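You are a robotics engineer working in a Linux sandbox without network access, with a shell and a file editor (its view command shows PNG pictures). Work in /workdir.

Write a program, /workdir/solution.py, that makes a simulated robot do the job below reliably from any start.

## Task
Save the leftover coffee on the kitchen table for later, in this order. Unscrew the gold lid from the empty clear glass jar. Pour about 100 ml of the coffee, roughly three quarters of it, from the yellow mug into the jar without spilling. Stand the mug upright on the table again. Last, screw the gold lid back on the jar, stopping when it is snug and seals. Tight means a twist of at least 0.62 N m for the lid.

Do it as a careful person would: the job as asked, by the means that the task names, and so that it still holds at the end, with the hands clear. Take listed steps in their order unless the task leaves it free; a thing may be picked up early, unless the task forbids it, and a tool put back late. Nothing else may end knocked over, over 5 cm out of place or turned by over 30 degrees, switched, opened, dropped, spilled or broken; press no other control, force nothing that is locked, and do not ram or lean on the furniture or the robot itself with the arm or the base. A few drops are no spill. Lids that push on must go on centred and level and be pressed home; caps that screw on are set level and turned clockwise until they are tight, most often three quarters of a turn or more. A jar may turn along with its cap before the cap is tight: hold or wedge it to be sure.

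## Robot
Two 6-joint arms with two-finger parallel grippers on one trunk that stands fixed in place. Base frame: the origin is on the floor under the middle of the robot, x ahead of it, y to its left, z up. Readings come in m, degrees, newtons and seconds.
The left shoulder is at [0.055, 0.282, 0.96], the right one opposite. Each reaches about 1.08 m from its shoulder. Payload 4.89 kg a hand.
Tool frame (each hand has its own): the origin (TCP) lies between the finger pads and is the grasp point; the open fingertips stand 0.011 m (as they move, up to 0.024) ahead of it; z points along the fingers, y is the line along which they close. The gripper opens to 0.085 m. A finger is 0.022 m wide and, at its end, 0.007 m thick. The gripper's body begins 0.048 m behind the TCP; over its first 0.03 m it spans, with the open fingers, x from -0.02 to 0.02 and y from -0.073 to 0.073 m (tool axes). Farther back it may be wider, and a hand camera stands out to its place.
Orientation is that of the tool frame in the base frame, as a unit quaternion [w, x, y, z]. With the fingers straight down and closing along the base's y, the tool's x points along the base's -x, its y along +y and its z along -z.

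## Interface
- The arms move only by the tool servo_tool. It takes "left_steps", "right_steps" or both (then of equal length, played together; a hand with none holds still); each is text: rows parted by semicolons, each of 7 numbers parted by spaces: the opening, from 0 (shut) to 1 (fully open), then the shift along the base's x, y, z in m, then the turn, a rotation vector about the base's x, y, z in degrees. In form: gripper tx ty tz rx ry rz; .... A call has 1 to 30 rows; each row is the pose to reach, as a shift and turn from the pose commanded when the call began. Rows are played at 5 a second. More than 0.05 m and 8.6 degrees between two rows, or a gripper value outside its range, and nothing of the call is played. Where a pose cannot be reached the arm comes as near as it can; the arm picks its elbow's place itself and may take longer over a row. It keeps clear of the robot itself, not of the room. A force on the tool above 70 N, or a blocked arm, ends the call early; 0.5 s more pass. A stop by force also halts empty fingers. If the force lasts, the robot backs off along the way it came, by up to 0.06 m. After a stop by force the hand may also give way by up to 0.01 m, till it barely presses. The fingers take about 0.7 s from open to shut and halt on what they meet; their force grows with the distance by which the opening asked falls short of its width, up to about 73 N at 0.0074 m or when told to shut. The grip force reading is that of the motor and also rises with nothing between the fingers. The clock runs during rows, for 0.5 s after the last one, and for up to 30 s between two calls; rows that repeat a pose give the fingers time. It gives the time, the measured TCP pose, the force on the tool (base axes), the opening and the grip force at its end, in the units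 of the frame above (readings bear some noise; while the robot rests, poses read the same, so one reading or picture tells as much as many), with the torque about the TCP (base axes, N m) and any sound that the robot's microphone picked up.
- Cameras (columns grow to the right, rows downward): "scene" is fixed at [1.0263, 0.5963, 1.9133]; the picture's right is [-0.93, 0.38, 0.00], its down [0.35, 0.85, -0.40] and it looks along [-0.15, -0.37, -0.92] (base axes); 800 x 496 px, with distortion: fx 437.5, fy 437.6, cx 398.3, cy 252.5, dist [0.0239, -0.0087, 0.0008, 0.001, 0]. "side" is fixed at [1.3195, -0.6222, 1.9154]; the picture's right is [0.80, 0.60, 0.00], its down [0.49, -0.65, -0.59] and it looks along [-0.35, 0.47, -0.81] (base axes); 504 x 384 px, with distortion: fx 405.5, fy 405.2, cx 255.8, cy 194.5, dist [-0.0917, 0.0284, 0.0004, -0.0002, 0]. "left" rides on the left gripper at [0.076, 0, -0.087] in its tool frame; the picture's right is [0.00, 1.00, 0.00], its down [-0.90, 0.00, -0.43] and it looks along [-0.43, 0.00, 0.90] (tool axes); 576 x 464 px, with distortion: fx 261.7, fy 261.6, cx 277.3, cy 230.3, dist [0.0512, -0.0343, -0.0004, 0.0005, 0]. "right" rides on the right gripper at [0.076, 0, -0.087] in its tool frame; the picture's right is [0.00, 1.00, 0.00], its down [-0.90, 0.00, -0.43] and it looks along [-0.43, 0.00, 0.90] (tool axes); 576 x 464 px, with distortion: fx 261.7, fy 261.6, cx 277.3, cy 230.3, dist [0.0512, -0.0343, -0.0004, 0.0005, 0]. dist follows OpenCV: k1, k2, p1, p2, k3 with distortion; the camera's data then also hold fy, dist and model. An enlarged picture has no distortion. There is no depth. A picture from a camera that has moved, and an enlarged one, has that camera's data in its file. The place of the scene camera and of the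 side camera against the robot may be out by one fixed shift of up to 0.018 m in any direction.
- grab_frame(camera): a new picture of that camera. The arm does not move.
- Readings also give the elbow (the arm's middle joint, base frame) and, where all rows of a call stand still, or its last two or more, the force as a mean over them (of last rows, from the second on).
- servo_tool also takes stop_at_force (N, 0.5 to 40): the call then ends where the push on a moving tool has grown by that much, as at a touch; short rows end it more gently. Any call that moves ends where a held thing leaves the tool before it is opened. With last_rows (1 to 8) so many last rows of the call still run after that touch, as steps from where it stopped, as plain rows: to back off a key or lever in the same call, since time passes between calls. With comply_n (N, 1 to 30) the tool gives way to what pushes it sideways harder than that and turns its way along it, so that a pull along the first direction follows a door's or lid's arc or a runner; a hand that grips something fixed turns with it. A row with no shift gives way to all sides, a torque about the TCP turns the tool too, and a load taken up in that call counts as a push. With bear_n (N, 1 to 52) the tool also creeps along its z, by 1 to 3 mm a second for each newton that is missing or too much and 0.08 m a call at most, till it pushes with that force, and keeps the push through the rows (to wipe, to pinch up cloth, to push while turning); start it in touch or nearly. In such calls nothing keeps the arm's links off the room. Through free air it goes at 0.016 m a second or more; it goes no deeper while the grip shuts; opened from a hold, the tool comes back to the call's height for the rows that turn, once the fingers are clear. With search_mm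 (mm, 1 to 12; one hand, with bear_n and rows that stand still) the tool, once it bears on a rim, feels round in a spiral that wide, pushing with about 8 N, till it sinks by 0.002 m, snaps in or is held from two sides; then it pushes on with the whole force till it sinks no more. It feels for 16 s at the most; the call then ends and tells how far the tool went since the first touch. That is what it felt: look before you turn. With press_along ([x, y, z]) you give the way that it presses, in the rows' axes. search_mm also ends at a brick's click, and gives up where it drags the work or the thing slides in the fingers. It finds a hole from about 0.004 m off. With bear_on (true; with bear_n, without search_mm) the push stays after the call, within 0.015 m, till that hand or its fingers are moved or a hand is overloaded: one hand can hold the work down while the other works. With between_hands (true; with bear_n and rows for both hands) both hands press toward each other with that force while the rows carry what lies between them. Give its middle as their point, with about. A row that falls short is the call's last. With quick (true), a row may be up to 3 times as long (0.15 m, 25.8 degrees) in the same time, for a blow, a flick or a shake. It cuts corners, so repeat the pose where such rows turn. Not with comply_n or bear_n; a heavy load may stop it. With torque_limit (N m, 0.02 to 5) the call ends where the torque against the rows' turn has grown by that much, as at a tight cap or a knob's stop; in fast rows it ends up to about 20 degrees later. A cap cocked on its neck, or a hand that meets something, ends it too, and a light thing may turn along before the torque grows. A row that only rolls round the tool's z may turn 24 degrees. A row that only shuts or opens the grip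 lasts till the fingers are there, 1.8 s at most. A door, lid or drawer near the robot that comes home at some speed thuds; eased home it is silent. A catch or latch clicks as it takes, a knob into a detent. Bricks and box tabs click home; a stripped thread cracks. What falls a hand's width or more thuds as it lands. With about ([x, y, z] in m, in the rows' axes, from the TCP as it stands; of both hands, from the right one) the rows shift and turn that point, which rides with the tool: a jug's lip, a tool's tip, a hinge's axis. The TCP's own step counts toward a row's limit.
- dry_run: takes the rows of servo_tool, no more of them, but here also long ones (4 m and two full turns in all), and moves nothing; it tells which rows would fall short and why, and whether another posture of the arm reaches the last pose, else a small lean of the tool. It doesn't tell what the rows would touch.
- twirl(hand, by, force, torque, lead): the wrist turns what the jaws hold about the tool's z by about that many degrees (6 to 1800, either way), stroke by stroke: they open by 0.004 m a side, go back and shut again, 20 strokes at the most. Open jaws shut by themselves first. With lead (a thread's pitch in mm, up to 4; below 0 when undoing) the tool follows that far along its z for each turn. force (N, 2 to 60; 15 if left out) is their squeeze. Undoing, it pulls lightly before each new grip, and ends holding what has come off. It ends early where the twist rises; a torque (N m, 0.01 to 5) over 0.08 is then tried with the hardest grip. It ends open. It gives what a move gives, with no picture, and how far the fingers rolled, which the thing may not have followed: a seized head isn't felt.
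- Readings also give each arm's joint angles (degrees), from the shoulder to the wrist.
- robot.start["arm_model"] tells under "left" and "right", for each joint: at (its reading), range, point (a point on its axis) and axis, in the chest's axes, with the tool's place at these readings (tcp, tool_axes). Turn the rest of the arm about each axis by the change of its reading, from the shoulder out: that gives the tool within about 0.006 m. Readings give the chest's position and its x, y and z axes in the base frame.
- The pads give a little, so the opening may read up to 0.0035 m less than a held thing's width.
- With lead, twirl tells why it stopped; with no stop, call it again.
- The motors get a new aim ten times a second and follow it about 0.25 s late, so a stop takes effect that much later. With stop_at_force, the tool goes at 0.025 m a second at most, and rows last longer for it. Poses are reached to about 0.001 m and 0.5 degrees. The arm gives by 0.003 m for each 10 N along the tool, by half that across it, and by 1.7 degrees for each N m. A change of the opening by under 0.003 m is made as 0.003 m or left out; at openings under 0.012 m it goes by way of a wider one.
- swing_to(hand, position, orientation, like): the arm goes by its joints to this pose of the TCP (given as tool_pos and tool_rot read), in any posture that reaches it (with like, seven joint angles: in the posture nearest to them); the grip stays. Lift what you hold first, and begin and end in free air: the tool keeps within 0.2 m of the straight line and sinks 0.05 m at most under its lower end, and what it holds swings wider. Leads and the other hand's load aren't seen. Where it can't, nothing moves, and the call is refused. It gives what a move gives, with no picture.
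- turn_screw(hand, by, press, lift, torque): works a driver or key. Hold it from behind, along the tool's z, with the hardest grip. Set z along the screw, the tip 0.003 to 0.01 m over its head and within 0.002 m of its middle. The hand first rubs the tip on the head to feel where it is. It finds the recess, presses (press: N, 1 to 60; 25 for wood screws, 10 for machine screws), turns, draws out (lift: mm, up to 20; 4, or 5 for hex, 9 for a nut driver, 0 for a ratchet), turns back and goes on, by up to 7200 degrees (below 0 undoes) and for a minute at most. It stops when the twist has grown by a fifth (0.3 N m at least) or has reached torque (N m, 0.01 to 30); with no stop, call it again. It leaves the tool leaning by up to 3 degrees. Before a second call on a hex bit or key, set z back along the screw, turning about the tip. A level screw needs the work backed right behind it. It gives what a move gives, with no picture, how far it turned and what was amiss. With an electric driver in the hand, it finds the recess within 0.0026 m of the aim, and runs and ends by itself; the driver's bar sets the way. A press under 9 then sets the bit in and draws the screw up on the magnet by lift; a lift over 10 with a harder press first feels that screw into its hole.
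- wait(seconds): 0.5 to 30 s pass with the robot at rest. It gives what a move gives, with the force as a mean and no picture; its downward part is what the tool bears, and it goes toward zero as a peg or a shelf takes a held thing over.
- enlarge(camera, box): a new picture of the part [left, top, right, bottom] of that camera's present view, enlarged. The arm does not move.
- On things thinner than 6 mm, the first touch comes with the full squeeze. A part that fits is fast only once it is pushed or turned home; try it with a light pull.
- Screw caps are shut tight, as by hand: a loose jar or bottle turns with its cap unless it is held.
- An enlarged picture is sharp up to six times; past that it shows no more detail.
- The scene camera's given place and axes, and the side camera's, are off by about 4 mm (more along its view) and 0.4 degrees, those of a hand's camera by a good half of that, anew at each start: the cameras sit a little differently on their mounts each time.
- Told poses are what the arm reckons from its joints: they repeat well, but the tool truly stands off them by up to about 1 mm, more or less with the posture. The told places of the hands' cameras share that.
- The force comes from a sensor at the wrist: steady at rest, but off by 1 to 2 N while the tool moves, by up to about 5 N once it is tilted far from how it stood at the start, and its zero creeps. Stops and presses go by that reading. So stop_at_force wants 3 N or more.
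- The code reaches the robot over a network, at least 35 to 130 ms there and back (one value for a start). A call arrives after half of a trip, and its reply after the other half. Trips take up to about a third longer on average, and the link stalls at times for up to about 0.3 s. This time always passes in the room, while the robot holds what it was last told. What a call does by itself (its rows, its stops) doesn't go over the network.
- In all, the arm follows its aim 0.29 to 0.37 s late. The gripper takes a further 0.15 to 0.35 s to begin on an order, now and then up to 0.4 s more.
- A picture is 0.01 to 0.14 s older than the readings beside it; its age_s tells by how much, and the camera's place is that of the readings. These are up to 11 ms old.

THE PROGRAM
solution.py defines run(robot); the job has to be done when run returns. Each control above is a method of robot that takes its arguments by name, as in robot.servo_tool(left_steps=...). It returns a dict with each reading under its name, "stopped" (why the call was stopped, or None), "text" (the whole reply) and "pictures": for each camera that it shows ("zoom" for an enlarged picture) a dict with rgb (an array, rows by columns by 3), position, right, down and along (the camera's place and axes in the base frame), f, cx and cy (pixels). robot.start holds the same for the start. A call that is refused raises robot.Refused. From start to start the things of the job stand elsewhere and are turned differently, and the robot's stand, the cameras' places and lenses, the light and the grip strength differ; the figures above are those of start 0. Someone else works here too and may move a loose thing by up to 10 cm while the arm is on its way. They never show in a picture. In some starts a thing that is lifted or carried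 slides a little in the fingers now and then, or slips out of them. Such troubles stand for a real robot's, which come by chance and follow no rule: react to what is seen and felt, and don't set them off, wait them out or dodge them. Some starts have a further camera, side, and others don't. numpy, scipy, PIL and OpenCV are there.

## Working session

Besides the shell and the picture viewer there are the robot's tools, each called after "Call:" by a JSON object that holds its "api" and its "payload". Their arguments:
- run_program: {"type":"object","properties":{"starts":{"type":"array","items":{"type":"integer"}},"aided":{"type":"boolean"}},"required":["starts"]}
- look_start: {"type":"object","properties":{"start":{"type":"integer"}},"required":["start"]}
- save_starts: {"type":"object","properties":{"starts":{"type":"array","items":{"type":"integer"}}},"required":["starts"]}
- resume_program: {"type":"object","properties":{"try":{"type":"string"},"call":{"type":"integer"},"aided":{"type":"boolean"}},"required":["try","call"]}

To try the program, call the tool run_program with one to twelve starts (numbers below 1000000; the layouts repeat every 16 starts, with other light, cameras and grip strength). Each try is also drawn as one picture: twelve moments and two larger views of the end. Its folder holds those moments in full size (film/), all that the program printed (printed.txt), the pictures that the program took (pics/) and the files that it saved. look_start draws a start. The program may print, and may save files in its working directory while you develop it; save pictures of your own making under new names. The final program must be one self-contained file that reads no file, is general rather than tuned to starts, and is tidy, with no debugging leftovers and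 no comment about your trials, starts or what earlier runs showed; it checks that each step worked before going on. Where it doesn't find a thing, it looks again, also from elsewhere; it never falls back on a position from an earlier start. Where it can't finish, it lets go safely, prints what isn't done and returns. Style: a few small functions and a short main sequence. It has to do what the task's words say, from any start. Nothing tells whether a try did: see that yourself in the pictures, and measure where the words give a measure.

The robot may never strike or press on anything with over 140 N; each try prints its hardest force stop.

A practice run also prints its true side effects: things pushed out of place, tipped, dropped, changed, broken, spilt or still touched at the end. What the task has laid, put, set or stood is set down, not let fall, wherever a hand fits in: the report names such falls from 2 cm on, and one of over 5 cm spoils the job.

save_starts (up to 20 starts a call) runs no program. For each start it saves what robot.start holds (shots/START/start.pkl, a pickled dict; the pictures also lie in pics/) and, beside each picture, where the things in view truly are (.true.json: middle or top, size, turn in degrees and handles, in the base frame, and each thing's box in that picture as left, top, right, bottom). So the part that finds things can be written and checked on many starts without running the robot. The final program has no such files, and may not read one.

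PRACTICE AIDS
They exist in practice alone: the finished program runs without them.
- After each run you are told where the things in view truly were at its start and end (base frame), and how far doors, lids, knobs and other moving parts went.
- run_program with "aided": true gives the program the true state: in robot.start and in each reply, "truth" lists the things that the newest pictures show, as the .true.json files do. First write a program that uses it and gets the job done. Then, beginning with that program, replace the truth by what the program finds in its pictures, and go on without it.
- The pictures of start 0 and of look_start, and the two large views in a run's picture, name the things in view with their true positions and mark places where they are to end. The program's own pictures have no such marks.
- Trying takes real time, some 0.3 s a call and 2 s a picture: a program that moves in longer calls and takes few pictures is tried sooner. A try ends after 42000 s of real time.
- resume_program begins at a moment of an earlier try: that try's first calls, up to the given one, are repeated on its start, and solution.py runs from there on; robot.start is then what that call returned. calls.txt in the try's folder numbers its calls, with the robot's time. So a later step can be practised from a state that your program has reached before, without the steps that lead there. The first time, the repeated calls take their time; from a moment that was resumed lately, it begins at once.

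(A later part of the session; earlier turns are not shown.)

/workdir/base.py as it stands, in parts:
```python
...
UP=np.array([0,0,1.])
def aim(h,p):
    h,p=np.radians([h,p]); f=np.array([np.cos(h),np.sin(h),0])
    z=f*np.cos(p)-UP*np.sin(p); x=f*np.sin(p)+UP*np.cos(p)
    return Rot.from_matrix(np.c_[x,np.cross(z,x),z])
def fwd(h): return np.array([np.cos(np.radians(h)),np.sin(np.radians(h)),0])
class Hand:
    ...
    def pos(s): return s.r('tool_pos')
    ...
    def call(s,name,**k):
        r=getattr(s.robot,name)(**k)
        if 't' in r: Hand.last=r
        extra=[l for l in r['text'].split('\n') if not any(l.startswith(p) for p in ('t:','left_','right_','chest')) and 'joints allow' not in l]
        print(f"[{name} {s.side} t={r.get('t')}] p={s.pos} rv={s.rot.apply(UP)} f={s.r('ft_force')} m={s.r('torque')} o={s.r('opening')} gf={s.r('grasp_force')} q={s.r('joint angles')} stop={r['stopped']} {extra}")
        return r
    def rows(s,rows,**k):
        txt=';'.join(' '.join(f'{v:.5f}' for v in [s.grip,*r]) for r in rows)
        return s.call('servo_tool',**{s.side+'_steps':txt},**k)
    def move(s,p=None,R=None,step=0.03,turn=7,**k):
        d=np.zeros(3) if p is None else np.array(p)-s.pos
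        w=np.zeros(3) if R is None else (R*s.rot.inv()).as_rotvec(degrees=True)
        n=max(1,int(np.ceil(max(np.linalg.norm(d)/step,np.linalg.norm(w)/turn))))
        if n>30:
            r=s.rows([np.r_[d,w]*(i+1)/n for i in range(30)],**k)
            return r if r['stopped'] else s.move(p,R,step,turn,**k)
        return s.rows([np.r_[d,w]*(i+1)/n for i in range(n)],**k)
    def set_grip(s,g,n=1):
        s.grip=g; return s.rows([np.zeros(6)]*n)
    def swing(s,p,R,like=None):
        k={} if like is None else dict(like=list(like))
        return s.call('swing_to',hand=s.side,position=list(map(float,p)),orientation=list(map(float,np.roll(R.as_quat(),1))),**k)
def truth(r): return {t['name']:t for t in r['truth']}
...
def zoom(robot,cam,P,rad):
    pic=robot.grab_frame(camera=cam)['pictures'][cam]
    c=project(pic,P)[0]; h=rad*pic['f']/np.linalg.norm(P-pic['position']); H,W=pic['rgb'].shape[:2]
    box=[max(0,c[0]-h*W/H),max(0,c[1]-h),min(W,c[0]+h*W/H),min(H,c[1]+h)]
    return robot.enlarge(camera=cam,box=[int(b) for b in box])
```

```bash
cd /workdir; d=$(ls -d runs/* | tail -1); sed -e 's/q=\[[^]]*\]//' -e 's/rv=\[[^]]*\]//' -e 's/servo_tool //' $d/printed.txt | head -70
```

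```text
[swing_to left t=4.7] p=[0.5486 0.1154 0.9259]  f=[-1.8  4.7 -1. ] m=[-0.06 -0.17 -0.54] o=0.0852 gf=0.1  stop=None []
[left t=6.4] p=[0.6065 0.1044 0.806 ]  f=[-2.2  5.  -1.2] m=[-0.07 -0.17 -0.58] o=0.0852 gf=0.0  stop=None []
[left t=8.3] p=[0.6864 0.0904 0.8063]  f=[-2.3  4.7 -0.8] m=[-0.06 -0.13 -0.57] o=0.0852 gf=0.1  stop=None []
[left t=10.9] p=[0.6865 0.0905 0.8061]  f=[-2.2  5.4 -1. ] m=[-0.06 -0.15 -0.62] o=0.0728 gf=63.6  stop=None []
[right t=14.7] p=[0.688  0.0917 0.9252]  f=[-0.3  0.2  0.3] m=[-0.01 -0.04  0.  ] o=0.0852 gf=0.2  stop=None []
[right t=16.8] p=[0.6882 0.0903 0.8586]  f=[-0.5 -0.1  0.3] m=[ 0.02 -0.07  0.01] o=0.0852 gf=0.1  stop=None []
[right t=19.1] p=[0.6881 0.0908 0.8591]  f=[ 2.7  2.3 -0.5] m=[ 0.06 -0.19  0.  ] o=0.0628 gf=63.6  stop=None []
    {'lid': ([0.688, 0.091, 0.845], -90.0, 2, [0.836, 0.854]), 'empty jar': ([0.689, 0.09, 0.8], -90.0, 2, [0.749, 0.851])}
[right t=20.8] p=[0.6882 0.091  0.8593]  f=[ 3.4  2.5 -0.2] m=[ 0.13 -0.1  -0.55] o=0.0628 gf=63.4  stop=None []
[right t=22.3] p=[0.6891 0.0912 0.8593]  f=[2.2 2.  0.8] m=[ 0.25  0.08 -1.05] o=0.0628 gf=63.4  stop=None []
[right t=23.8] p=[0.6885 0.0905 0.8593]  f=[ 1.3  3.5 -0.1] m=[ 0.14 -0.02 -0.97] o=0.0628 gf=62.5  stop=None []
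[right t=25.4] p=[0.6883 0.091  0.8594]  f=[0.1 1.  2. ] m=[ 0.28  0.12 -0.8 ] o=0.0628 gf=63.5  stop=None []
[right t=26.9] p=[0.6883 0.0906 0.8595]  f=[1.  0.4 2.6] m=[ 0.03  0.19 -0.04] o=0.0628 gf=63.3  stop=None []
[right t=28.4] p=[0.6884 0.0907 0.8601]  f=[0.5 1.2 2.4] m=[ 0.02  0.13 -0.05] o=0.0628 gf=63.5  stop=None []
[right t=29.9] p=[0.6883 0.0908 0.86  ]  f=[0.1 2.4 4.1] m=[-0.27  0.12 -0.08] o=0.0628 gf=63.1  stop=None []
    {'lid': ([0.688, 0.09, 0.846], 0.0, 1, [0.838, 0.854]), 'empty jar': ([0.689, 0.09, 0.8], -86.0, 1, [0.75, 0.849])}
[right t=31.0] p=[0.6882 0.0907 0.8609]  f=[ 0.6  2.5 -3.6] m=[-0.13  0.02 -0.03] o=0.0628 gf=63.0  stop=None []
    {'lid': ([0.688, 0.09, 0.847], 0.0, 1, [0.838, 0.855]), 'empty jar': ([0.689, 0.09, 0.801], -86.0, 1, [0.751, 0.85])}
[right t=32.0] p=[0.6883 0.0909 0.8604]  f=[0.4 2.1 2.4] m=[-0.39  0.12 -0.05] o=0.0628 gf=63.6  stop=None []
[right t=33.5] p=[0.6881 0.0908 0.8588]  f=[ 0.7  0.3 -0.5] m=[-0.04  0.11  0.01] o=0.0736 gf=0.1  stop=None []
[right t=36.9] p=[0.6883 0.0909 0.8602]  f=[-0.2  0.3 -0.1] m=[-0.02 -0.03  0.02] o=0.0736 gf=0.0  stop=None []
    {'lid': ([0.688, 0.091, 0.846], 0.0, 1, [0.838, 0.854]), 'empty jar': ([0.689, 0.09, 0.8], -86.0, 1, [0.75, 0.85])}
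[right t=39.3] p=[0.6883 0.0909 0.8603]  f=[-0.3  0.   0.2] m=[ 0.02 -0.02  0.02] o=0.0624 gf=63.1  stop=None []
    {'lid': ([0.688, 0.091, 0.846], 0.0, 1, [0.838, 0.854]), 'empty jar': ([0.689, 0.09, 0.8], -86.0, 1, [0.75, 0.85])}
[right t=41.0] p=[0.6883 0.0909 0.8603]  f=[-0.9 -0.4 -1.1] m=[ 0.07 -0.11 -0.05] o=0.0624 gf=63.2  stop=None []
[right t=42.5] p=[0.6883 0.0909 0.8604]  f=[ 0.  -0.1 -0.7] m=[ 0.06  0.   -0.06] o=0.0624 gf=63.8  stop=None []
[right t=44.0] p=[0.6883 0.0909 0.8604]  f=[ 0.   0.1 -0.3] m=[ 0.01  0.03 -0.06] o=0.0624 gf=63.3  stop=None []
[right t=45.5] p=[0.6883 0.0909 0.8606]  f=[-0.3  0.3 -0.3] m=[-0.06 -0.05 -0.07] o=0.0624 gf=62.9  stop=None []
[right t=47.0] p=[0.6883 0.0908 0.8607]  f=[0.  0.9 0.1] m=[-0.13 -0.08 -0.04] o=0.0624 gf=62.8  stop=None []
[right t=48.7] p=[0.6883 0.0909 0.8609]  f=[-1.   0.5  1.2] m=[-0.1  -0.03  0.01] o=0.0624 gf=63.1  stop=None []
[right t=50.2] p=[0.688  0.0909 0.8611]  f=[-0.2  1.3  2.3] m=[-0.08 -0.07  0.  ] o=0.0624 gf=62.9  stop=None []
    {'lid': ([0.688, 0.09, 0.847], 90.0, 1, [0.839, 0.855]), 'empty jar': ([0.688, 0.09, 0.8], -86.0, 1, [0.751, 0.849])}
[right t=51.4] p=[0.6884 0.091  0.8613]  f=[ 2.  -0.7  1.3] m=[-0.05 -0.06 -0.01] o=0.0624 gf=62.9  stop=stopped in row 1 (right hand): the force on the tool changed by as much as was asked; the commanded pose now lies on the row's line, as far along as the tool got ["stopped in row 1 (right hand): the force on the tool changed by as much as was asked; the commanded pose now lies on the row's line, as far along as the tool got"]
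    {'lid': ([0.688, 0.09, 0.847], 90.0, 0, [0.84, 0.855]), 'empty jar': ([0.688, 0.09, 0.8], -86.0, 0, [0.751, 0.85])}
[right t=52.4] p=[0.6879 0.0911 0.861 ]  f=[1.5 0.  6. ] m=[-0.36 -0.14 -0.01] o=0.0624 gf=63.4  stop=None []
[right t=54.8] p=[0.6881 0.0911 0.8611]  f=[ 0.  -0.1 -0.6] m=[0.04 0.   0.03] o=0.0728 gf=0.1  stop=None []
[right t=58.1] p=[0.6873 0.091  0.8561]  f=[-0.3  0.3 -0.1] m=[-0.03 -0.03 -0.01] o=0.0728 gf=0.0  stop=None []
    {'lid': ([0.688, 0.09, 0.847], 90.0, 0, [0.839, 0.855]), 'empty jar': ([0.688, 0.09, 0.8], -86.0, 0, [0.751, 0.849])}
[right t=60.1] p=[0.6875 0.0913 0.8565]  f=[-0.1  0.3  2.7] m=[ 0.01 -0.03 -0.01] o=0.0628 gf=62.8  stop=None []
    {'lid': ([0.688, 0.09, 0.847], 90.0, 0, [0.839, 0.855]), 'empty jar': ([0.688, 0.09, 0.8], -86.0, 0, [0.751, 0.849])}
[right t=61.8] p=[0.6875 0.0914 0.8565]  f=[-0.1 -0.6  2.2] m=[ 0.11  0.   -0.07] o=0.0628 gf=63.2  stop=None []
[right t=63.3] p=[0.6875 0.0914 0.8565]  f=[ 0.1 -0.4  2.5] m=[ 0.06  0.02 -0.04] o=0.0628 gf=62.4  stop=None []
[right t=64.8] p=[0.6876 0.0912 0.8566]  f=[-0.2  0.3  2.4] m=[-0.08 -0.04 -0.07] o=0.0628 gf=62.5  stop=None []
[right t=66.3] p=[0.6875 0.091  0.8568]  f=[ 0.6 -0.9  2.6] m=[ 0.05  0.02 -0.02] o=0.0628 gf=62.9  stop=None []
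[right t=67.9] p=[0.6873 0.0908 0.857 ]  f=[0.6 0.1 3.1] m=[-0.1   0.05 -0.07] o=0.0628 gf=62.9  stop=None []
[right t=69.4] p=[0.6873 0.0905 0.8573]  f=[ 0.3 -0.3  3.4] m=[-0.02 -0.08 -0.06] o=0.0628 gf=62.4  stop=None []
[right t=71.4] p=[0.6875 0.0902 0.8576]  f=[ 0.2 -0.6  1.1] m=[-0.14 -0.48 -0.06] o=0.0628 gf=62.8  stop=None []
    {'lid': ([0.688, 0.09, 0.848], -180.0, 0, [0.84, 0.855]), 'empty jar': ([0.688, 0.09, 0.8], -86.0, 0, [0.751, 0.849])}
[right t=72.5] p=[0.6873 0.0904 0.8576]  f=[ 2.9 -1.8 -0.1] m=[-0.01  0.    0.01] o=0.0628 gf=62.8  stop=None []
    {'lid': ([0.688, 0.09, 0.849], -180.0, 0, [0.841, 0.856]), 'empty jar': ([0.688, 0.09, 0.801], -86.0, 0, [0.751, 0.85])}
[right t=73.5] p=[0.688  0.091  0.8577]  f=[-1.5 -2.   0.6] m=[-0.22 -0.53 -0.08] o=0.0628 gf=62.5  stop=None []
[right t=76.1] p=[0.6878 0.0905 0.8577]  f=[-0.2 -0.2 -0.3] m=[ 0.04 -0.03  0.01] o=0.0732 gf=0.1  stop=None []
[right t=79.4] p=[0.6881 0.0914 0.8579]  f=[-0.3 -0.2  0.5] m=[ 0.03 -0.04  0.03] o=0.0732 gf=0.0  stop=None []
    {'lid': ([0.688, 0.09, 0.848], 180.0, 0, [0.84, 0.856]), 'empty jar': ([0.688, 0.09, 0.8], -85.0, 0, [0.751, 0.849])}
[right t=81.9] p=[0.6883 0.0912 0.8582]  f=[-2.3 -2.3  0.7] m=[0.06 0.06 0.02] o=0.062 gf=62.8  stop=None []
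    {'lid': ([0.689, 0.09, 0.848], -180.0, 0, [0.84, 0.856]), 'empty jar': ([0.689, 0.09, 0.8], -85.0, 0, [0.751, 0.849])}
[right t=83.5] p=[0.6883 0.0912 0.8582]  f=[-2.6 -1.4  0.1] m=[-0.02  0.03 -0.06] o=0.062 gf=62.7  stop=None []
[right t=85.0] p=[0.6879 0.091  0.8583]  f=[-1.7 -1.2  0.6] m=[ 0.    0.08 -0.09] o=0.062 gf=62.9  stop=None []
[right t=86.6] p=[0.6881 0.0911 0.8583]  f=[-0.3 -0.5 -0.1] m=[0.02 0.04 0.01] o=0.062 gf=63.0  stop=None []
[right t=88.1] p=[0.6885 0.0913 0.8583]  f=[-3.2 -2.8  0.7] m=[ 0.2  -0.16  0.02] o=0.062 gf=63.4  stop=None []
[right t=89.6] p=[0.6884 0.0912 0.8583]  f=[-0.8 -1.7  0.2] m=[-0.05  0.07 -0.01] o=0.062 gf=62.8  stop=None []
[right t=91.2] p=[0.688  0.0909 0.8584]  f=[-1.1 -2.4  2.7] m=[ 0.02 -0.02  0.  ] o=0.062 gf=63.1  stop=None []
[right t=92.7] p=[0.6881 0.0909 0.8585]  f=[-1.6 -3.   2.4] m=[ 0.02 -0.09 -0.01] o=0.062 gf=63.2  stop=None []
    {'lid': ([0.689, 0.091, 0.848], -90.0, 1, [0.84, 0.856]), 'empty jar': ([0.689, 0.091, 0.8], -85.0, 0, [0.751, 0.849])}
[right t=93.7] p=[0.6884 0.0917 0.8614]  f=[ 0.2 -2.3 -0.5] m=[ 0.1   0.01 -0.01] o=0.062 gf=62.9  stop=None []
    {'lid': ([0.689, 0.092, 0.852], -90.0, 1, [0.844, 0.86]), 'empty jar': ([0.688, 0.09, 0.8], -85.0, 0, [0.751, 0.849])}
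[right t=94.8] p=[0.6877 0.0909 0.8582]  f=[ 0.  -1.9  1.6] m=[ 0.11 -0.1   0.  ] o=0.062 gf=63.6  stop=None []
[right t=96.3] p=[0.6876 0.091  0.8577]  f=[ 0.3 -0.6  0.8] m=[ 0.13  0.03 -0.01] o=0.0728 gf=0.1  stop=None []
[right t=99.6] p=[0.6883 0.0912 0.8603]  f=[-0.3  0.2  0.2] m=[-0.01 -0.04  0.  ] o=0.0728 gf=0.1  stop=None []
    {'lid': ([0.688, 0.09, 0.848], -90.0, 0, [0.84, 0.856]), 'empty jar': ([0.688, 0.09, 0.8], -85.0, 0, [0.751, 0.849])}
```

```bash
cd /workdir; cat > exp.py <<'E'
RB=np.array([0.06,-0.42,0]); LB=np.array([0.06,0.42,0])
def tr(robot,name,cams=('right','left','scene')):
    for c in cams:
        t=truth(robot.grab_frame(camera=c))
        if name in t: print('   T',name,t[name]); return t[name]
def grab_jar(robot,L,h):
    jar=np.array(tr(robot,'empty jar',('scene','left','right'))['centre'])
    Rj=aim(h,8); g=np.r_[jar[:2],0.81]-0.003*fwd(h)
    L.swing(g-0.14*fwd(h)+0.14*UP,Rj,[14,43,0,112,60,-84,0])
    for i in range(3):
        L.move(g-0.09*fwd(h)+0.015*UP,Rj)
        j=np.array(tr(robot,'empty jar',('left','scene'))['centre']); g=np.r_[j[:2],0.81]-0.003*fwd(h)
        if np.linalg.norm(j-jar)<0.004: break
        print('JAR MOVED'); jar=j
    L.move(g,Rj,step=0.015)
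    L.set_grip(0,2)
    return g
def leave_jar(L,h):
    L.set_grip(1,2); p=L.pos
    L.move(p-0.09*fwd(h)+0.015*UP); L.move(p-0.14*fwd(h)+0.2*UP)
def carry_jar(L,d):
    p=L.pos; L.move(p+0.008*UP); L.move(p+d+0.008*UP,step=0.015); L.move(p+d-0.004*UP,step=0.003,stop_at_force=4)
def run(robot):
    L,R=Hand(robot,'left'),Hand(robot,'right')
    jar=np.array(tr(robot,'empty jar',('scene','left','right'))['centre']); mug=np.array(tr(robot,'mug',('scene','right'))['centre'])
    h=-28 if jar[0]>mug[0]-0.04 else -12
    g=grab_jar(robot,L,h)
    d=np.zeros(3)
    while np.linalg.norm((g+d-RB)[:2])>0.875: d=d+[-0.005,-0.001,0]
    if np.any(d): carry_jar(L,d)
    lid=np.array(tr(robot,'lid',('left',))['centre'])
    R.move(lid+0.07*UP,aim(h+180,90)); robot.grab_frame(camera='right')
    z=0.014
    for k in range(8):
        R.move(lid+z*UP,aim(h+135,90),step=0.015,turn=20 if k else 7)
        R.set_grip(0,1)
        R.rows([[0,0,0.001*(i+1)/9,0,0,10*(i+1)] for i in range(9)]); z+=0.0008
        if k>=3:
            r=R.rows([[0,0,0.002*(i+1),0,0,0] for i in range(5)],stop_at_force=6)
            if not r['stopped']: break
        R.set_grip(0.86,1)
    R.move(lid+0.045*UP,aim(h+180,90)); tr(robot,'lid'); robot.grab_frame(camera='left')
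    spot=np.r_[lid[0]+0.0,lid[1]-0.15,0.75]
    R.move(np.r_[spot[:2],R.pos[2]]); R.move(spot+0.035*UP)
    R.move(spot+0.015*UP,step=0.003,stop_at_force=4); tr(robot,'lid')
    R.set_grip(1,1); R.move(spot+0.1*UP); tr(robot,'lid')
    R.move([0.52,-0.27,1.08],aim(215,115))
    leave_jar(L,h)
    # mug
    mug=np.array(tr(robot,'mug',('scene','right','left'))['centre']); hm=-50; Rm=aim(hm,55)
    gm=np.r_[mug[:2],0.825]
    L.swing(gm-0.16*Rm.apply(UP)+0.05*UP,Rm,[14,54,0,80,173,65,152]); robot.grab_frame(camera='left')
    for i in range(3):
        L.move(gm-0.07*Rm.apply(UP),Rm)
        m=np.array(tr(robot,'mug',('left','scene'))['centre']); gm=np.r_[m[:2],0.825]
        if np.linalg.norm(m-mug)<0.004: break
        print('MUG MOVED'); mug=m
    L.move(gm,Rm,step=0.015); L.set_grip(0,2); tr(robot,'mug',('left',))
    L.move(gm+0.02*UP,step=0.01); tr(robot,'mug',('left',))
    L.move(gm+0.125*UP,step=0.015); tr(robot,'mug',('left',))
    jar=np.array(tr(robot,'empty jar',('right','scene'))['centre']); top=np.r_[jar[:2],0.85]
    hp=-100
    liploc=Rm.inv().apply(0.035*fwd(hm)+0.024*UP)
    def pose(t,s=-0.010,hh=None):
        if hh is None: hh=(0.007+(s+0.03)*np.cos(np.radians(t)))/np.sin(np.radians(t))
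        Rr=aim(hp,55+t); return top+s*fwd(hp)+hh*UP-Rr.apply(liploc),Rr
    L.move(*pose(0,-0.06,0.125),step=0.015,turn=4); tr(robot,'mug',('left',))
    L.move(*pose(40,-0.025,0.05),step=0.015,turn=3); tr(robot,'mug',('left',))
    for t in (48,52,56,60,64,68,72,75,78):
        L.move(*pose(t),step=0.004,turn=0.5); L.call('wait',seconds=1); tr(robot,'mug',('left',)); zoom(robot,'right',top-0.03*UP,0.09)
    L.move(*pose(45),step=0.01,turn=4); tr(robot,'mug',('left',))
    L.move(*pose(0,-0.06,0.125),step=0.015,turn=3)
    L.move(gm+0.125*UP,Rm,step=0.015,turn=4); L.move(gm+0.012*UP,Rm,step=0.015); tr(robot,'mug',('left',))
    L.move(gm-0.006*UP,Rm,step=0.003,stop_at_force=6); L.set_grip(1,2)
    L.move(gm-0.16*Rm.apply(UP)+0.05*UP,Rm); tr(robot,'mug',('left',))
    g=grab_jar(robot,L,h); robot.grab_frame(camera='left')
    lid=np.array(tr(robot,'lid',('right','scene'))['centre'])
    R.move(lid+0.15*UP,aim(h+225,90)); R.move(lid+0.06*UP); lid=np.array(tr(robot,'lid')['centre'])
    R.move(lid+0.016*UP,step=0.01); R.set_grip(0,1); R.move(np.r_[lid[:2],0.9]); l2=np.array(tr(robot,'lid')['centre']); off=l2-R.pos
    jar=np.array(tr(robot,'empty jar',('left',))['centre'])
    R.move(np.r_[(jar-off)[:2],0.9]); robot.grab_frame(camera='left'); robot.grab_frame(camera='right')
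    R.move(np.r_[(jar-off)[:2],0.855],step=0.004,stop_at_force=4); tr(robot,'lid',('left',))
    for k in range(8):
        r=R.rows([[0,0,0,0,0,-6*(i+1)] for i in range(15)],bear_n=5,torque_limit=0.8); tr(robot,'lid',('left',))
        if r['stopped']: break
        R.set_grip(0.86,1); R.move(None,aim(h+225,90),turn=20); R.set_grip(0,1)
    R.call('wait',seconds=1)
    R.set_grip(1,1); R.move(R.pos+0.06*UP); R.move([0.55,-0.2,1.08],aim(180,90))
    if np.linalg.norm(d)>0.03: carry_jar(L,-d)
    leave_jar(L,h)
    zoom(robot,'scene',top,0.2)
E
cat base.py exp.py > solution.py
cat > pr.sh <<'E'
#!/bin/bash
d=${1:-$(ls -d /workdir/runs/* | tail -1)}
sed -e 's/q=\[[^]]*\]//' -e 's/rv=\[[^]]*\]//' -e 's/servo_tool //' -e "s/'size': \[[^]]*\], //" -e "s/{'name': '[a-z ]*', //" -e 's/stop=None \[\]//' $d/printed.txt | cut -c1-${W:-200}
E
chmod +x pr.sh
```

```text
(no output)
```

Call:
{"api": "run_program", "payload": {"starts": [3], "aided": true}}

```text
start 3: the program ran to its end; ended at 218 s after 160 calls; force stops 0; side effects: none; picture: runs/007_start3/film.png
truly, at the start (base frame, m): empty jar middle [0.69, 0.09, 0.8], turned -90.0 degrees; mug middle [0.82, -0.008, 0.8], turned 130.0 degrees; kitchen table top [0.945, -0.075, 0.75], turned 180.0 degrees; sweetener box middle [0.715, -0.22, 0.778], turned 165.0 degrees; jug lid middle [0.854, -0.446, 0.929], turned to -0.0 degrees (shut 0.0, open 75.0); biscuit middle [0.807, -0.242, 0.778], turned 158.0 degrees; biscuit middle [0.823, -0.249, 0.778], turned 158.0 degrees; biscuit middle [0.839, -0.256, 0.778], turned 158.0 degrees; lid middle [0.688, 0.091, 0.845], turned -90.0 degrees; thermal jug middle [0.837, -0.44, 0.84], turned 162.0 degrees; biscuit middle [0.855, -0.262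, 0.778], turned 158.0 degrees; biscuit middle [0.872, -0.269, 0.778], turned 158.0 degrees; folded glasses middle [0.675, 0.26, 0.771], turned -118.0 degrees; biscuit middle [0.888, -0.275, 0.778], turned 158.0 degrees; biscuit middle [0.904, -0.282, 0.778], turned 158.0 degrees; biscuit middle [0.92, -0.288, 0.778], turned 158.0 degrees
truly, at the end (base frame, m): empty jar middle [0.683, 0.071, 0.8], turned -88.0 degrees; mug middle [0.828, -0.02, 0.8], turned 132.0 degrees; kitchen table top [0.945, -0.075, 0.75], turned 180.0 degrees; lid middle [0.682, 0.072, 0.845], turned -83.0 degrees; folded glasses middle [0.675, 0.26, 0.771], turned -118.0 degrees; sweetener box middle [0.715, -0.22, 0.778], turned 165.0 degrees; biscuit middle [0.808, -0.24, 0.778], turned 156.0 degrees; biscuit middle [0.824, -0.246, 0.778], turned 156.0 degrees; jug lid middle [0.854, -0.446, 0.929], turned to -0.0 degrees (shut 0.0, open 75.0); biscuit middle [0.84, -0.253, 0.778], turned 156.0 degrees; biscuit middle [0.856, -0.259, 0.778], turned 157.0 degrees; biscuit middle [0.873, -0.266, 0.778], turned 157.0 degrees
truly, parts that move: jug lid turns from 0 (shut) to 75 (open) degrees: -0 at the start, -0 to -0 on the way, -0 at the end
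ght t=199.0] p=[0.6839 0.0726 0.8576] rv=[-0.0088  0.0048 -1.    ] f=[ 0.1 -1.  -0.3] m=[0.16 0.02 0.01] o=0.0736 gf=0.2 q=[ 28.4  48.6   0.   62.5 110.8  89.6  85.7] stop=None []
[servo_tool right t=200.8] p=[0.6843 0.0712 0.8555] rv=[ 0.0048 -0.009  -0.9999] f=[ 0.3 -0.6  0. ] m=[ 0.11  0.03 -0.01] o=0.0736 gf=0.0 q=[ 28.7  48.6   0.   62.9 111.5  90.6  -4.5] stop=None []
[servo_tool right t=202.7] p=[0.6839 0.0721 0.8562] rv=[ 0.0042 -0.0071 -1.    ] f=[-0.3  0.9 -0.1] m=[ 0.25  0.07 -0.02] o=0.0616 gf=64.0 q=[ 28.7  48.6   0.   62.9 111.4  90.5  -4.4] stop=None []
[servo_tool right t=204.9] p=[0.6839 0.0722 0.8557] rv=[ 0.0039 -0.0041 -1.    ] f=[-0.5  0.4  0.3] m=[ 0.24  0.03 -0.53] o=0.0616 gf=63.9 q=[ 28.7  48.6   0.   62.9 111.6  90.2  31.7] stop=stopped in row 7 (right hand): the torque grew by the amount asked; the commanded pose is now the measured one ['stopped in row 7 (right hand): the torque grew by the amount asked; the commanded pose is now the measured one']
   T lid {'name': 'lid', 'centre': [0.685, 0.072, 0.845], 'size': [0.063, 0.062, 0.015], 'yaw': -82.0, 'tilt': 0, 'foot_top_z': [0.838, 0.853]}
[wait right t=206.7] p=[0.6839 0.0723 0.8557] rv=[ 0.0039 -0.0041 -1.    ] f=[-0.1  0.5  0.9] m=[ 0.12 -0.03 -0.59] o=0.0616 gf=63.8 q=[ 28.6  48.6   0.   63.  111.6  90.2  31.7] stop=None []
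[servo_tool right t=208.0] p=[0.6838 0.0723 0.8555] rv=[ 0.0039 -0.0041 -1.    ] f=[ 0.3 -0.6 -0.3] m=[0.12 0.04 0.  ] o=0.0852 gf=0.1 q=[ 28.7  48.6   0.   63.  111.6  90.2  30.7] stop=None []
[servo_tool right t=209.1] p=[0.6834 0.0719 0.9152] rv=[ 0.0039 -0.0041 -1.    ] f=[ 0.7 -0.6 -0.2] m=[0.09 0.11 0.  ] o=0.0852 gf=0.0 q=[ 28.6  45.6   0.   59.2 104.9  90.2  30.7] stop=None []
[servo_tool right t=212.2] p=[ 0.5501 -0.2003  1.0806] rv=[-0.002  0.004 -1.   ] f=[ 0.4 -1.1  0.3] m=[ 0.17  0.06 -0.02] o=0.0852 gf=0.0 q=[ 9.6  4.5  0.  94.5 98.8 89.8  9.7] stop=None []
[servo_tool left t=213.8] p=[0.6818 0.0719 0.8091] rv=[ 0.9639 -0.227  -0.1394] f=[-2.4  4.7 -1.4] m=[-0.13 -0.25 -0.5 ] o=0.0852 gf=0.1 q=[ 21.   41.5   0.  107.8  51.2 -97.7   1. ] stop=None []
[servo_tool left t=215.3] p=[0.5936 0.0909 0.8235] rv=[ 0.9639 -0.227  -0.1394] f=[-2.3  5.  -1.2] m=[-0.11 -0.18 -0.54] o=0.0852 gf=0.1 q=[ 23.1  33.8   0.  121.8  57.5 -99.8   1.3] stop=None []
[servo_tool left t=217.4] p=[0.545  0.1006 1.0095] rv=[ 0.9636 -0.2272 -0.1409] f=[-1.7  4.5 -1.7] m=[-0.11 -0.26 -0.49] o=0.0852 gf=0.0 q=[  24.9    6.     0.   121.8   29.6 -101.5    1.5] stop=None []
```

```bash
cd /workdir; W=170 ./pr.sh | sed -e 's/stopped in row \([0-9]*\) ([a-z ]*): /R\1 /' | awk 'NR>8' | cut -c1-150 | grep -v '^\[wait'
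```

```text
   T lid 'centre': [0.688, 0.091, 0.845], 'yaw': -89.0, 'tilt': 2, 'foot_top_z': [0.836, 0.854]}
[right t=15.1] p=[0.6883 0.0916 0.9149]  f=[-0.3  0.5  0.2] m=[-0.06 -0.06  0.  ] o=0.0852 gf=0.1  
[right t=17.4] p=[0.6879 0.0907 0.8589]  f=[ 0.4  0.1 -0.2] m=[-0.01  0.08 -0.01] o=0.0852 gf=0.0  
[right t=19.5] p=[0.6881 0.091  0.8599]  f=[3.1 1.7 1.2] m=[ 0.06 -0.08 -0.01] o=0.0624 gf=62.8  
[right t=22.1] p=[0.6885 0.0906 0.8608]  f=[0.4 2.2 2.6] m=[-0.51 -0.2  -0.06] o=0.0624 gf=63.2  
[right t=23.4] p=[0.6876 0.0906 0.8594]  f=[ 0.2  0.2 -0.6] m=[-0.01  0.03  0.01] o=0.0732 gf=0.1  
[right t=25.1] p=[0.6879 0.0911 0.8608]  f=[ 0.1 -0.4 -1. ] m=[0.07 0.03 0.02] o=0.0732 gf=0.1  
[right t=27.2] p=[0.6886 0.0915 0.8613]  f=[0.4 0.  2.6] m=[0.03 0.04 0.  ] o=0.0624 gf=63.1  
[right t=29.9] p=[0.6885 0.0907 0.8627]  f=[0.6 1.2 3.7] m=[-0.58 -0.04 -0.1 ] o=0.0624 gf=63.7  
[right t=32.0] p=[0.6884 0.0911 0.8626]  f=[0.7 0.  0. ] m=[0.03 0.09 0.  ] o=0.0732 gf=0.1  
[right t=33.8] p=[0.6882 0.0905 0.859 ]  f=[-0.5  0.  -0.6] m=[ 0.02 -0.08  0.01] o=0.0732 gf=0.1  
[right t=35.9] p=[0.6884 0.0907 0.8595]  f=[-0.1  0.3  0. ] m=[ 0.01 -0.05  0.  ] o=0.0628 gf=63.1  
[right t=38.4] p=[0.6879 0.0903 0.8606]  f=[2.5 0.6 0.4] m=[-0.59 -0.03 -0.06] o=0.0628 gf=63.6  
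[right t=39.7] p=[0.6876 0.0912 0.8606]  f=[ 0.5  0.5 -0.7] m=[-0.06  0.06 -0.01] o=0.0732 gf=0.1  
[right t=41.5] p=[0.6883 0.0907 0.861 ]  f=[ 0.1 -0.3 -0.4] m=[0.07 0.04 0.02] o=0.0732 gf=0.1  
[right t=43.6] p=[0.6886 0.0909 0.8614]  f=[0.9 0.3 0. ] m=[0.05 0.07 0.  ] o=0.0624 gf=63.7  
[right t=46.1] p=[0.6884 0.0907 0.8622]  f=[-0.3 -0.2 -0.1] m=[ 0.03 -0.03  0.01] o=0.0624 gf=63.7  
[right t=47.8] p=[0.6883 0.0906 0.8724]  f=[ 0.   0.2 -0.9] m=[0.   0.01 0.  ] o=0.0624 gf=63.5  
[right t=50.0] p=[0.6881 0.0907 0.8898]  f=[-0.4 -0.1 -0.3] m=[ 0.02 -0.07  0.  ] o=0.0624 gf=62.8  
   T lid 'centre': [0.688, 0.09, 0.877], 'yaw': -134.0, 'tilt': 2, 'foot_top_z': [0.868, 0.885]}
[right t=51.9] p=[ 0.6878 -0.0593  0.8897]  f=[-0.3 -0.5 -0.5] m=[ 0.09 -0.03  0.  ] o=0.0624 gf=63.1  
[right t=53.4] p=[ 0.6881 -0.058   0.7846]  f=[-0.4 -0.7  0.1] m=[ 0.12 -0.04  0.  ] o=0.0624 gf=63.3  
[right t=55.5] p=[ 0.689  -0.0597  0.7722]  f=[-0.1 -0.5  1.6] m=[-0.07 -0.05  0.05] o=0.0624 gf=63.0  stop=R7 the force on the tool changed b
   T lid 'centre': [0.689, -0.06, 0.759], 'yaw': -135.0, 'tilt': 1, 'foot_top_z': [0.75, 0.768]}
[right t=57.0] p=[ 0.6876 -0.0592  0.7722]  f=[-0.9  0.6  0.2] m=[-0.06 -0.11  0.01] o=0.0852 gf=0.0  
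[right t=58.3] p=[ 0.6885 -0.059   0.8494]  f=[-0.1  0.1 -0.5] m=[0.02 0.02 0.  ] o=0.0852 gf=0.1  
   T lid 'centre': [0.687, -0.06, 0.759], 'yaw': -135.0, 'tilt': 0, 'foot_top_z': [0.751, 0.766]}
[right t=61.5] p=[ 0.5192 -0.2699  1.0804]  f=[-0.4  0.  -1.3] m=[ 0.11 -0.11 -0.01] o=0.0852 gf=0.2  
[left t=63.1] p=[0.6873 0.0903 0.8103]  f=[-1.8  4.4 -1.4] m=[-0.1  -0.23 -0.48] o=0.0852 gf=0.1  
[left t=64.6] p=[0.5991 0.1095 0.8252]  f=[-1.2  4.5 -1.3] m=[-0.11 -0.19 -0.51] o=0.0852 gf=0.1  
[left t=66.7] p=[0.5506 0.1193 1.0106]  f=[-1.9  5.  -1.7] m=[-0.15 -0.28 -0.57] o=0.0852 gf=0.1  
   T mug 'centre': [0.82, -0.008, 0.8], 'yaw': 130.0, 'tilt': 0, 'foot_top_z': [0.751, 0.849]}
[swing_to left t=71.1] p=[0.7612 0.0622 1.0066]  f=[-2.9  0.1 -1. ] m=[-0.07 -0.41  0.21] o=0.0852 gf=0.1  
[left t=72.9] p=[0.7941 0.0225 0.8823]  f=[-1.9  0.5 -0.8] m=[-0.11 -0.26  0.11] o=0.0852 gf=0.1  
   T mug 'centre': [0.82, -0.008, 0.8], 'yaw': 130.0, 'tilt': 0, 'foot_top_z': [0.751, 0.849]}
[left t=74.9] p=[ 0.8196 -0.0076  0.8245]  f=[-2.6  1.1 -0.9] m=[-0.19 -0.36  0.11] o=0.0852 gf=0.0  
[left t=77.2] p=[ 0.8195 -0.0076  0.8246]  f=[-2.7  0.7 -0.9] m=[-0.15 -0.38  0.17] o=0.0732 gf=63.3  
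   T mug 'centre': [0.82, -0.008, 0.8], 'yaw': 130.0, 'tilt': 0, 'foot_top_z': [0.751, 0.849]}
[left t=78.7] p=[ 0.821  -0.008   0.8445]  f=[-2.7  0.3 -5.1] m=[-0.08 -0.38  0.16] o=0.0732 gf=62.5  
   T mug 'centre': [0.821, -0.009, 0.82], 'yaw': 130.0, 'tilt': 0, 'foot_top_z': [0.771, 0.869]}
[left t=81.2] p=[ 0.8197 -0.0081  0.9504]  f=[-2.6  0.4 -5. ] m=[-0.09 -0.36  0.16] o=0.0732 gf=62.6  
   T mug 'centre': [0.82, -0.009, 0.926], 'yaw': 130.0, 'tilt': 0, 'foot_top_z': [0.876, 0.975]}
   T empty jar 'centre': [0.689, 0.091, 0.8], 'yaw': -88.0, 'tilt': 2, 'foot_top_z': [0.749, 0.851]}
[left t=85.2] p=[0.7052 0.1849 0.9512]  f=[-3.3 -1.6 -3.7] m=[ 0.26 -0.42  0.25] o=0.0732 gf=63.1  
   T mug 'centre': [0.706, 0.184, 0.927], 'yaw': 80.0, 'tilt': 1, 'foot_top_z': [0.877, 0.976]}
[left t=88.8] p=[0.7005 0.1565 0.904 ]  f=[ 0.5  1.3 -3.7] m=[-0.23  0.1   0.  ] o=0.0732 gf=63.4  
   T mug 'centre': [0.704, 0.171, 0.885], 'yaw': 79.0, 'tilt': 40, 'foot_top_z': [0.814, 0.956]}
[left t=93.1] p=[0.6978 0.1415 0.8873]  f=[ 0.5  2.1 -3.7] m=[-0.3   0.09  0.  ] o=0.0732 gf=63.1  
   T mug 'centre': [0.701, 0.159, 0.87], 'yaw': 79.0, 'tilt': 48, 'foot_top_z': [0.799, 0.942]}
[left t=97.4] p=[0.6975 0.1412 0.8871]  f=[ 1.3  2.5 -3.1] m=[-0.36  0.2   0.05] o=0.0732 gf=63.3  
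   T mug 'centre': [0.702, 0.16, 0.872], 'yaw': 79.0, 'tilt': 51, 'foot_top_z': [0.8, 0.943]}
[left t=101.7] p=[0.6967 0.1394 0.8879]  f=[ 1.2  3.2 -1.9] m=[-0.41  0.18  0.03] o=0.0732 gf=63.1  
   T mug 'centre': [0.701, 0.159, 0.873], 'yaw': 79.0, 'tilt': 55, 'foot_top_z': [0.802, 0.944]}
[left t=106.0] p=[0.6982 0.139  0.888 ]  f=[ 2.5  3.4 -0.6] m=[-0.46  0.36  0.11] o=0.0732 gf=63.0  
   T mug 'centre': [0.702, 0.16, 0.874], 'yaw': 79.0, 'tilt': 57, 'foot_top_z': [0.803, 0.945]}
[left t=110.5] p=[0.6971 0.1375 0.8877]  f=[ 2.7  2.7 -2.5] m=[-0.39  0.37  0.14] o=0.0732 gf=63.0  
   T mug 'centre': [0.701, 0.159, 0.874], 'yaw': 79.0, 'tilt': 58, 'foot_top_z': [0.803, 0.945]}
[left t=114.8] p=[0.6968 0.1353 0.8889]  f=[ 2.3  3.4 -3.6] m=[-0.46  0.33  0.13] o=0.0732 gf=63.2  
   T mug 'centre': [0.701, 0.158, 0.877], 'yaw': 80.0, 'tilt': 61, 'foot_top_z': [0.807, 0.946]}
[left t=119.2] p=[0.6963 0.1334 0.8903]  f=[2.9 4.5 0.1] m=[-0.58  0.39  0.2 ] o=0.0732 gf=63.0  
   T mug 'centre': [0.701, 0.158, 0.879], 'yaw': 79.0, 'tilt': 64, 'foot_top_z': [0.81, 0.948]}
[left t=123.3] p=[0.696  0.1323 0.8906]  f=[3.2 5.1 0.6] m=[-0.62  0.42  0.2 ] o=0.0732 gf=62.5  
   T mug 'centre': [0.701, 0.157, 0.88], 'yaw': 80.0, 'tilt': 66, 'foot_top_z': [0.812, 0.948]}
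[left t=127.5] p=[0.6964 0.1311 0.8902]  f=[ 2.5  5.2 -0.2] m=[-0.55  0.32  0.15] o=0.0732 gf=62.5  
   T mug 'centre': [0.7, 0.157, 0.879], 'yaw': 79.0, 'tilt': 65, 'foot_top_z': [0.811, 0.948]}
[left t=132.0] p=[0.698  0.1421 0.8874]  f=[ 0.5  0.8 -2.9] m=[-0.15  0.08  0.01] o=0.0732 gf=62.6  
   T mug 'centre': [0.701, 0.157, 0.864], 'yaw': 80.0, 'tilt': 32, 'foot_top_z': [0.794, 0.934]}
[left t=136.1] p=[0.706  0.1854 0.9511]  f=[-3.3 -1.2 -3.4] m=[ 0.23 -0.43  0.26] o=0.0732 gf=63.0  
[left t=139.8] p=[ 0.8199 -0.0091  0.9501]  f=[-2.7  0.4 -4.1] m=[-0.05 -0.32  0.17] o=0.0732 gf=63.3  
[left t=142.1] p=[ 0.8198 -0.0074  0.8367]  f=[-2.3  0.  -3.8] m=[ 0.03 -0.25  0.18] o=0.0732 gf=63.2  
   T mug 'centre': [0.824, -0.012, 0.809], 'yaw': 129.0, 'tilt': 14, 'foot_top_z': [0.749, 0.869]}
[left t=144.0] p=[ 0.8205 -0.0078  0.8292]  f=[-2.9  0.4 -2.1] m=[ 0.03 -0.26  0.15] o=0.0732 gf=63.1  stop=R6 the force on the tool changed by
[left t=145.5] p=[ 0.8205 -0.0078  0.8293]  f=[-2.7  0.5 -0.4] m=[-0.07 -0.35  0.16] o=0.0852 gf=0.2  
[left t=147.8] p=[0.7608 0.0628 1.0065]  f=[-2.6  0.2 -1.4] m=[-0.09 -0.4   0.16] o=0.0852 gf=0.0  
   T mug 'centre': [0.828, -0.02, 0.8], 'yaw': 132.0, 'tilt': 0, 'foot_top_z': [0.751, 0.849]}
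   T empty jar 'centre': [0.685, 0.072, 0.8], 'yaw': -87.0, 'tilt': 1, 'foot_top_z': [0.75, 0.85]}
[swing_to left t=152.3] p=[0.5451 0.1021 0.9497]  f=[-2.   4.8 -0.8] m=[-0.1  -0.14 -0.53] o=0.0852 gf=0.0  
[left t=154.0] p=[0.5944 0.0909 0.8256]  f=[-2.4  5.2 -0.6] m=[-0.11 -0.11 -0.57] o=0.0852 gf=0.1  
   T empty jar 'centre': [0.685, 0.072, 0.8], 'yaw': -87.0, 'tilt': 1, 'foot_top_z': [0.75, 0.85]}
[left t=156.3] p=[0.6819 0.0724 0.8095]  f=[-2.1  4.8 -1. ] m=[-0.11 -0.17 -0.54] o=0.0852 gf=0.2  
[left t=158.0] p=[0.6816 0.0725 0.8092]  f=[-2.3  4.7 -1. ] m=[-0.11 -0.18 -0.52] o=0.0712 gf=63.6  
   T lid 'centre': [0.687, -0.06, 0.759], 'yaw': -135.0, 'tilt': 0, 'foot_top_z': [0.751, 0.766]}
[right t=161.2] p=[ 0.687  -0.0594  0.9093]  f=[-0.2 -0.8  0. ] m=[ 0.15 -0.03 -0.01] o=0.0852 gf=0.0  
[right t=162.7] p=[ 0.6867 -0.0605  0.8193]  f=[ 0.  -0.5  0.7] m=[ 0.09 -0.01  0.03] o=0.0852 gf=0.0  
   T lid 'centre': [0.687, -0.06, 0.759], 'yaw': -135.0, 'tilt': 0, 'foot_top_z': [0.751, 0.766]}
[right t=164.5] p=[ 0.6873 -0.0606  0.7747]  f=[ 0.2 -0.7  0.3] m=[0.12 0.06 0.01] o=0.0852 gf=0.1  
[right t=166.7] p=[ 0.6872 -0.0605  0.775 ]  f=[ 0.1 -0.6  0.6] m=[0.13 0.04 0.02] o=0.0628 gf=63.7  
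[right t=168.4] p=[ 0.6867 -0.0596  0.8998]  f=[-0.3 -1.  -0.9] m=[ 0.16 -0.03 -0.01] o=0.0628 gf=63.4  
   T lid 'centre': [0.687, -0.059, 0.883], 'yaw': -135.0, 'tilt': 0, 'foot_top_z': [0.876, 0.891]}
   T empty jar 'centre': [0.684, 0.072, 0.8], 'yaw': -87.0, 'tilt': 1, 'foot_top_z': [0.75, 0.85]}
[right t=170.4] p=[0.6837 0.0716 0.8994]  f=[ 0.2 -1.2 -0.5] m=[0.18 0.01 0.02] o=0.0628 gf=63.3  
[right t=173.2] p=[0.684  0.0712 0.8724]  f=[-0.1 -1.5  0.3] m=[0.23 0.03 0.01] o=0.0628 gf=62.9  stop=R10 the force on the tool changed by as
   T lid 'centre': [0.685, 0.071, 0.856], 'yaw': -135.0, 'tilt': 0, 'foot_top_z': [0.848, 0.864]}
[right t=177.0] p=[0.684  0.0724 0.864 ]  f=[0.8 3.8 3. ] m=[0.08 0.04 0.04] o=0.0628 gf=63.3  
   T lid 'centre': [0.684, 0.071, 0.847], 'yaw': 135.0, 'tilt': 0, 'foot_top_z': [0.84, 0.855]}
[right t=179.3] p=[0.6839 0.0729 0.8642]  f=[ 0.3 -1.1  0.3] m=[ 0.16  0.04 -0.01] o=0.0736 gf=0.0  
[right t=181.0] p=[0.6835 0.0713 0.8617]  f=[ 0.4 -1.2  0.1] m=[0.21 0.08 0.  ] o=0.0736 gf=0.0  
[right t=183.3] p=[0.6833 0.0718 0.862 ]  f=[-1.2  3.1  0.5] m=[0.24 0.12 0.03] o=0.062 gf=63.9  
[right t=187.1] p=[0.6841 0.0726 0.861 ]  f=[-0.9  3.2  1.7] m=[ 0.37 -0.32  0.05] o=0.062 gf=64.0  
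   T lid 'centre': [0.685, 0.071, 0.847], 'yaw': 45.0, 'tilt': 0, 'foot_top_z': [0.839, 0.855]}
[right t=189.4] p=[0.6839 0.0733 0.8612]  f=[ 0.2 -0.6  0.2] m=[ 0.1   0.06 -0.02] o=0.0736 gf=0.0  
[right t=191.1] p=[0.6838 0.0713 0.8588]  f=[ 0.2 -0.7  0.3] m=[0.13 0.06 0.01] o=0.0736 gf=0.2  
[right t=193.3] p=[0.6836 0.0721 0.8592]  f=[-0.9  1.8  0.6] m=[0.19 0.12 0.01] o=0.0628 gf=64.2  
[right t=197.0] p=[0.6838 0.0723 0.8579]  f=[-1.1  3.3  1.1] m=[ 0.3  -0.06  0.05] o=0.0628 gf=64.3  
   T lid 'centre': [0.684, 0.071, 0.846], 'yaw': -45.0, 'tilt': 0, 'foot_top_z': [0.838, 0.853]}
[right t=199.0] p=[0.6839 0.0726 0.8576]  f=[ 0.1 -1.  -0.3] m=[0.16 0.02 0.01] o=0.0736 gf=0.2  
[right t=200.8] p=[0.6843 0.0712 0.8555]  f=[ 0.3 -0.6  0. ] m=[ 0.11  0.03 -0.01] o=0.0736 gf=0.0  
[right t=202.7] p=[0.6839 0.0721 0.8562]  f=[-0.3  0.9 -0.1] m=[ 0.25  0.07 -0.02] o=0.0616 gf=64.0  
[right t=204.9] p=[0.6839 0.0722 0.8557]  f=[-0.5  0.4  0.3] m=[ 0.24  0.03 -0.53] o=0.0616 gf=63.9  stop=R7 the torque grew by the amount ask
   T lid 'centre': [0.685, 0.072, 0.845], 'yaw': -82.0, 'tilt': 0, 'foot_top_z': [0.838, 0.853]}
[right t=208.0] p=[0.6838 0.0723 0.8555]  f=[ 0.3 -0.6 -0.3] m=[0.12 0.04 0.  ] o=0.0852 gf=0.1  
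[right t=209.1] p=[0.6834 0.0719 0.9152]  f=[ 0.7 -0.6 -0.2] m=[0.09 0.11 0.  ] o=0.0852 gf=0.0  
[right t=212.2] p=[ 0.5501 -0.2003  1.0806]  f=[ 0.4 -1.1  0.3] m=[ 0.17  0.06 -0.02] o=0.0852 gf=0.0  
[left t=213.8] p=[0.6818 0.0719 0.8091]  f=[-2.4  4.7 -1.4] m=[-0.13 -0.25 -0.5 ] o=0.0852 gf=0.1  
[left t=215.3] p=[0.5936 0.0909 0.8235]  f=[-2.3  5.  -1.2] m=[-0.11 -0.18 -0.54] o=0.0852 gf=0.1  
[left t=217.4] p=[0.545  0.1006 1.0095]  f=[-1.7  4.5 -1.7] m=[-0.11 -0.26 -0.49] o=0.0852 gf=0.0  
```

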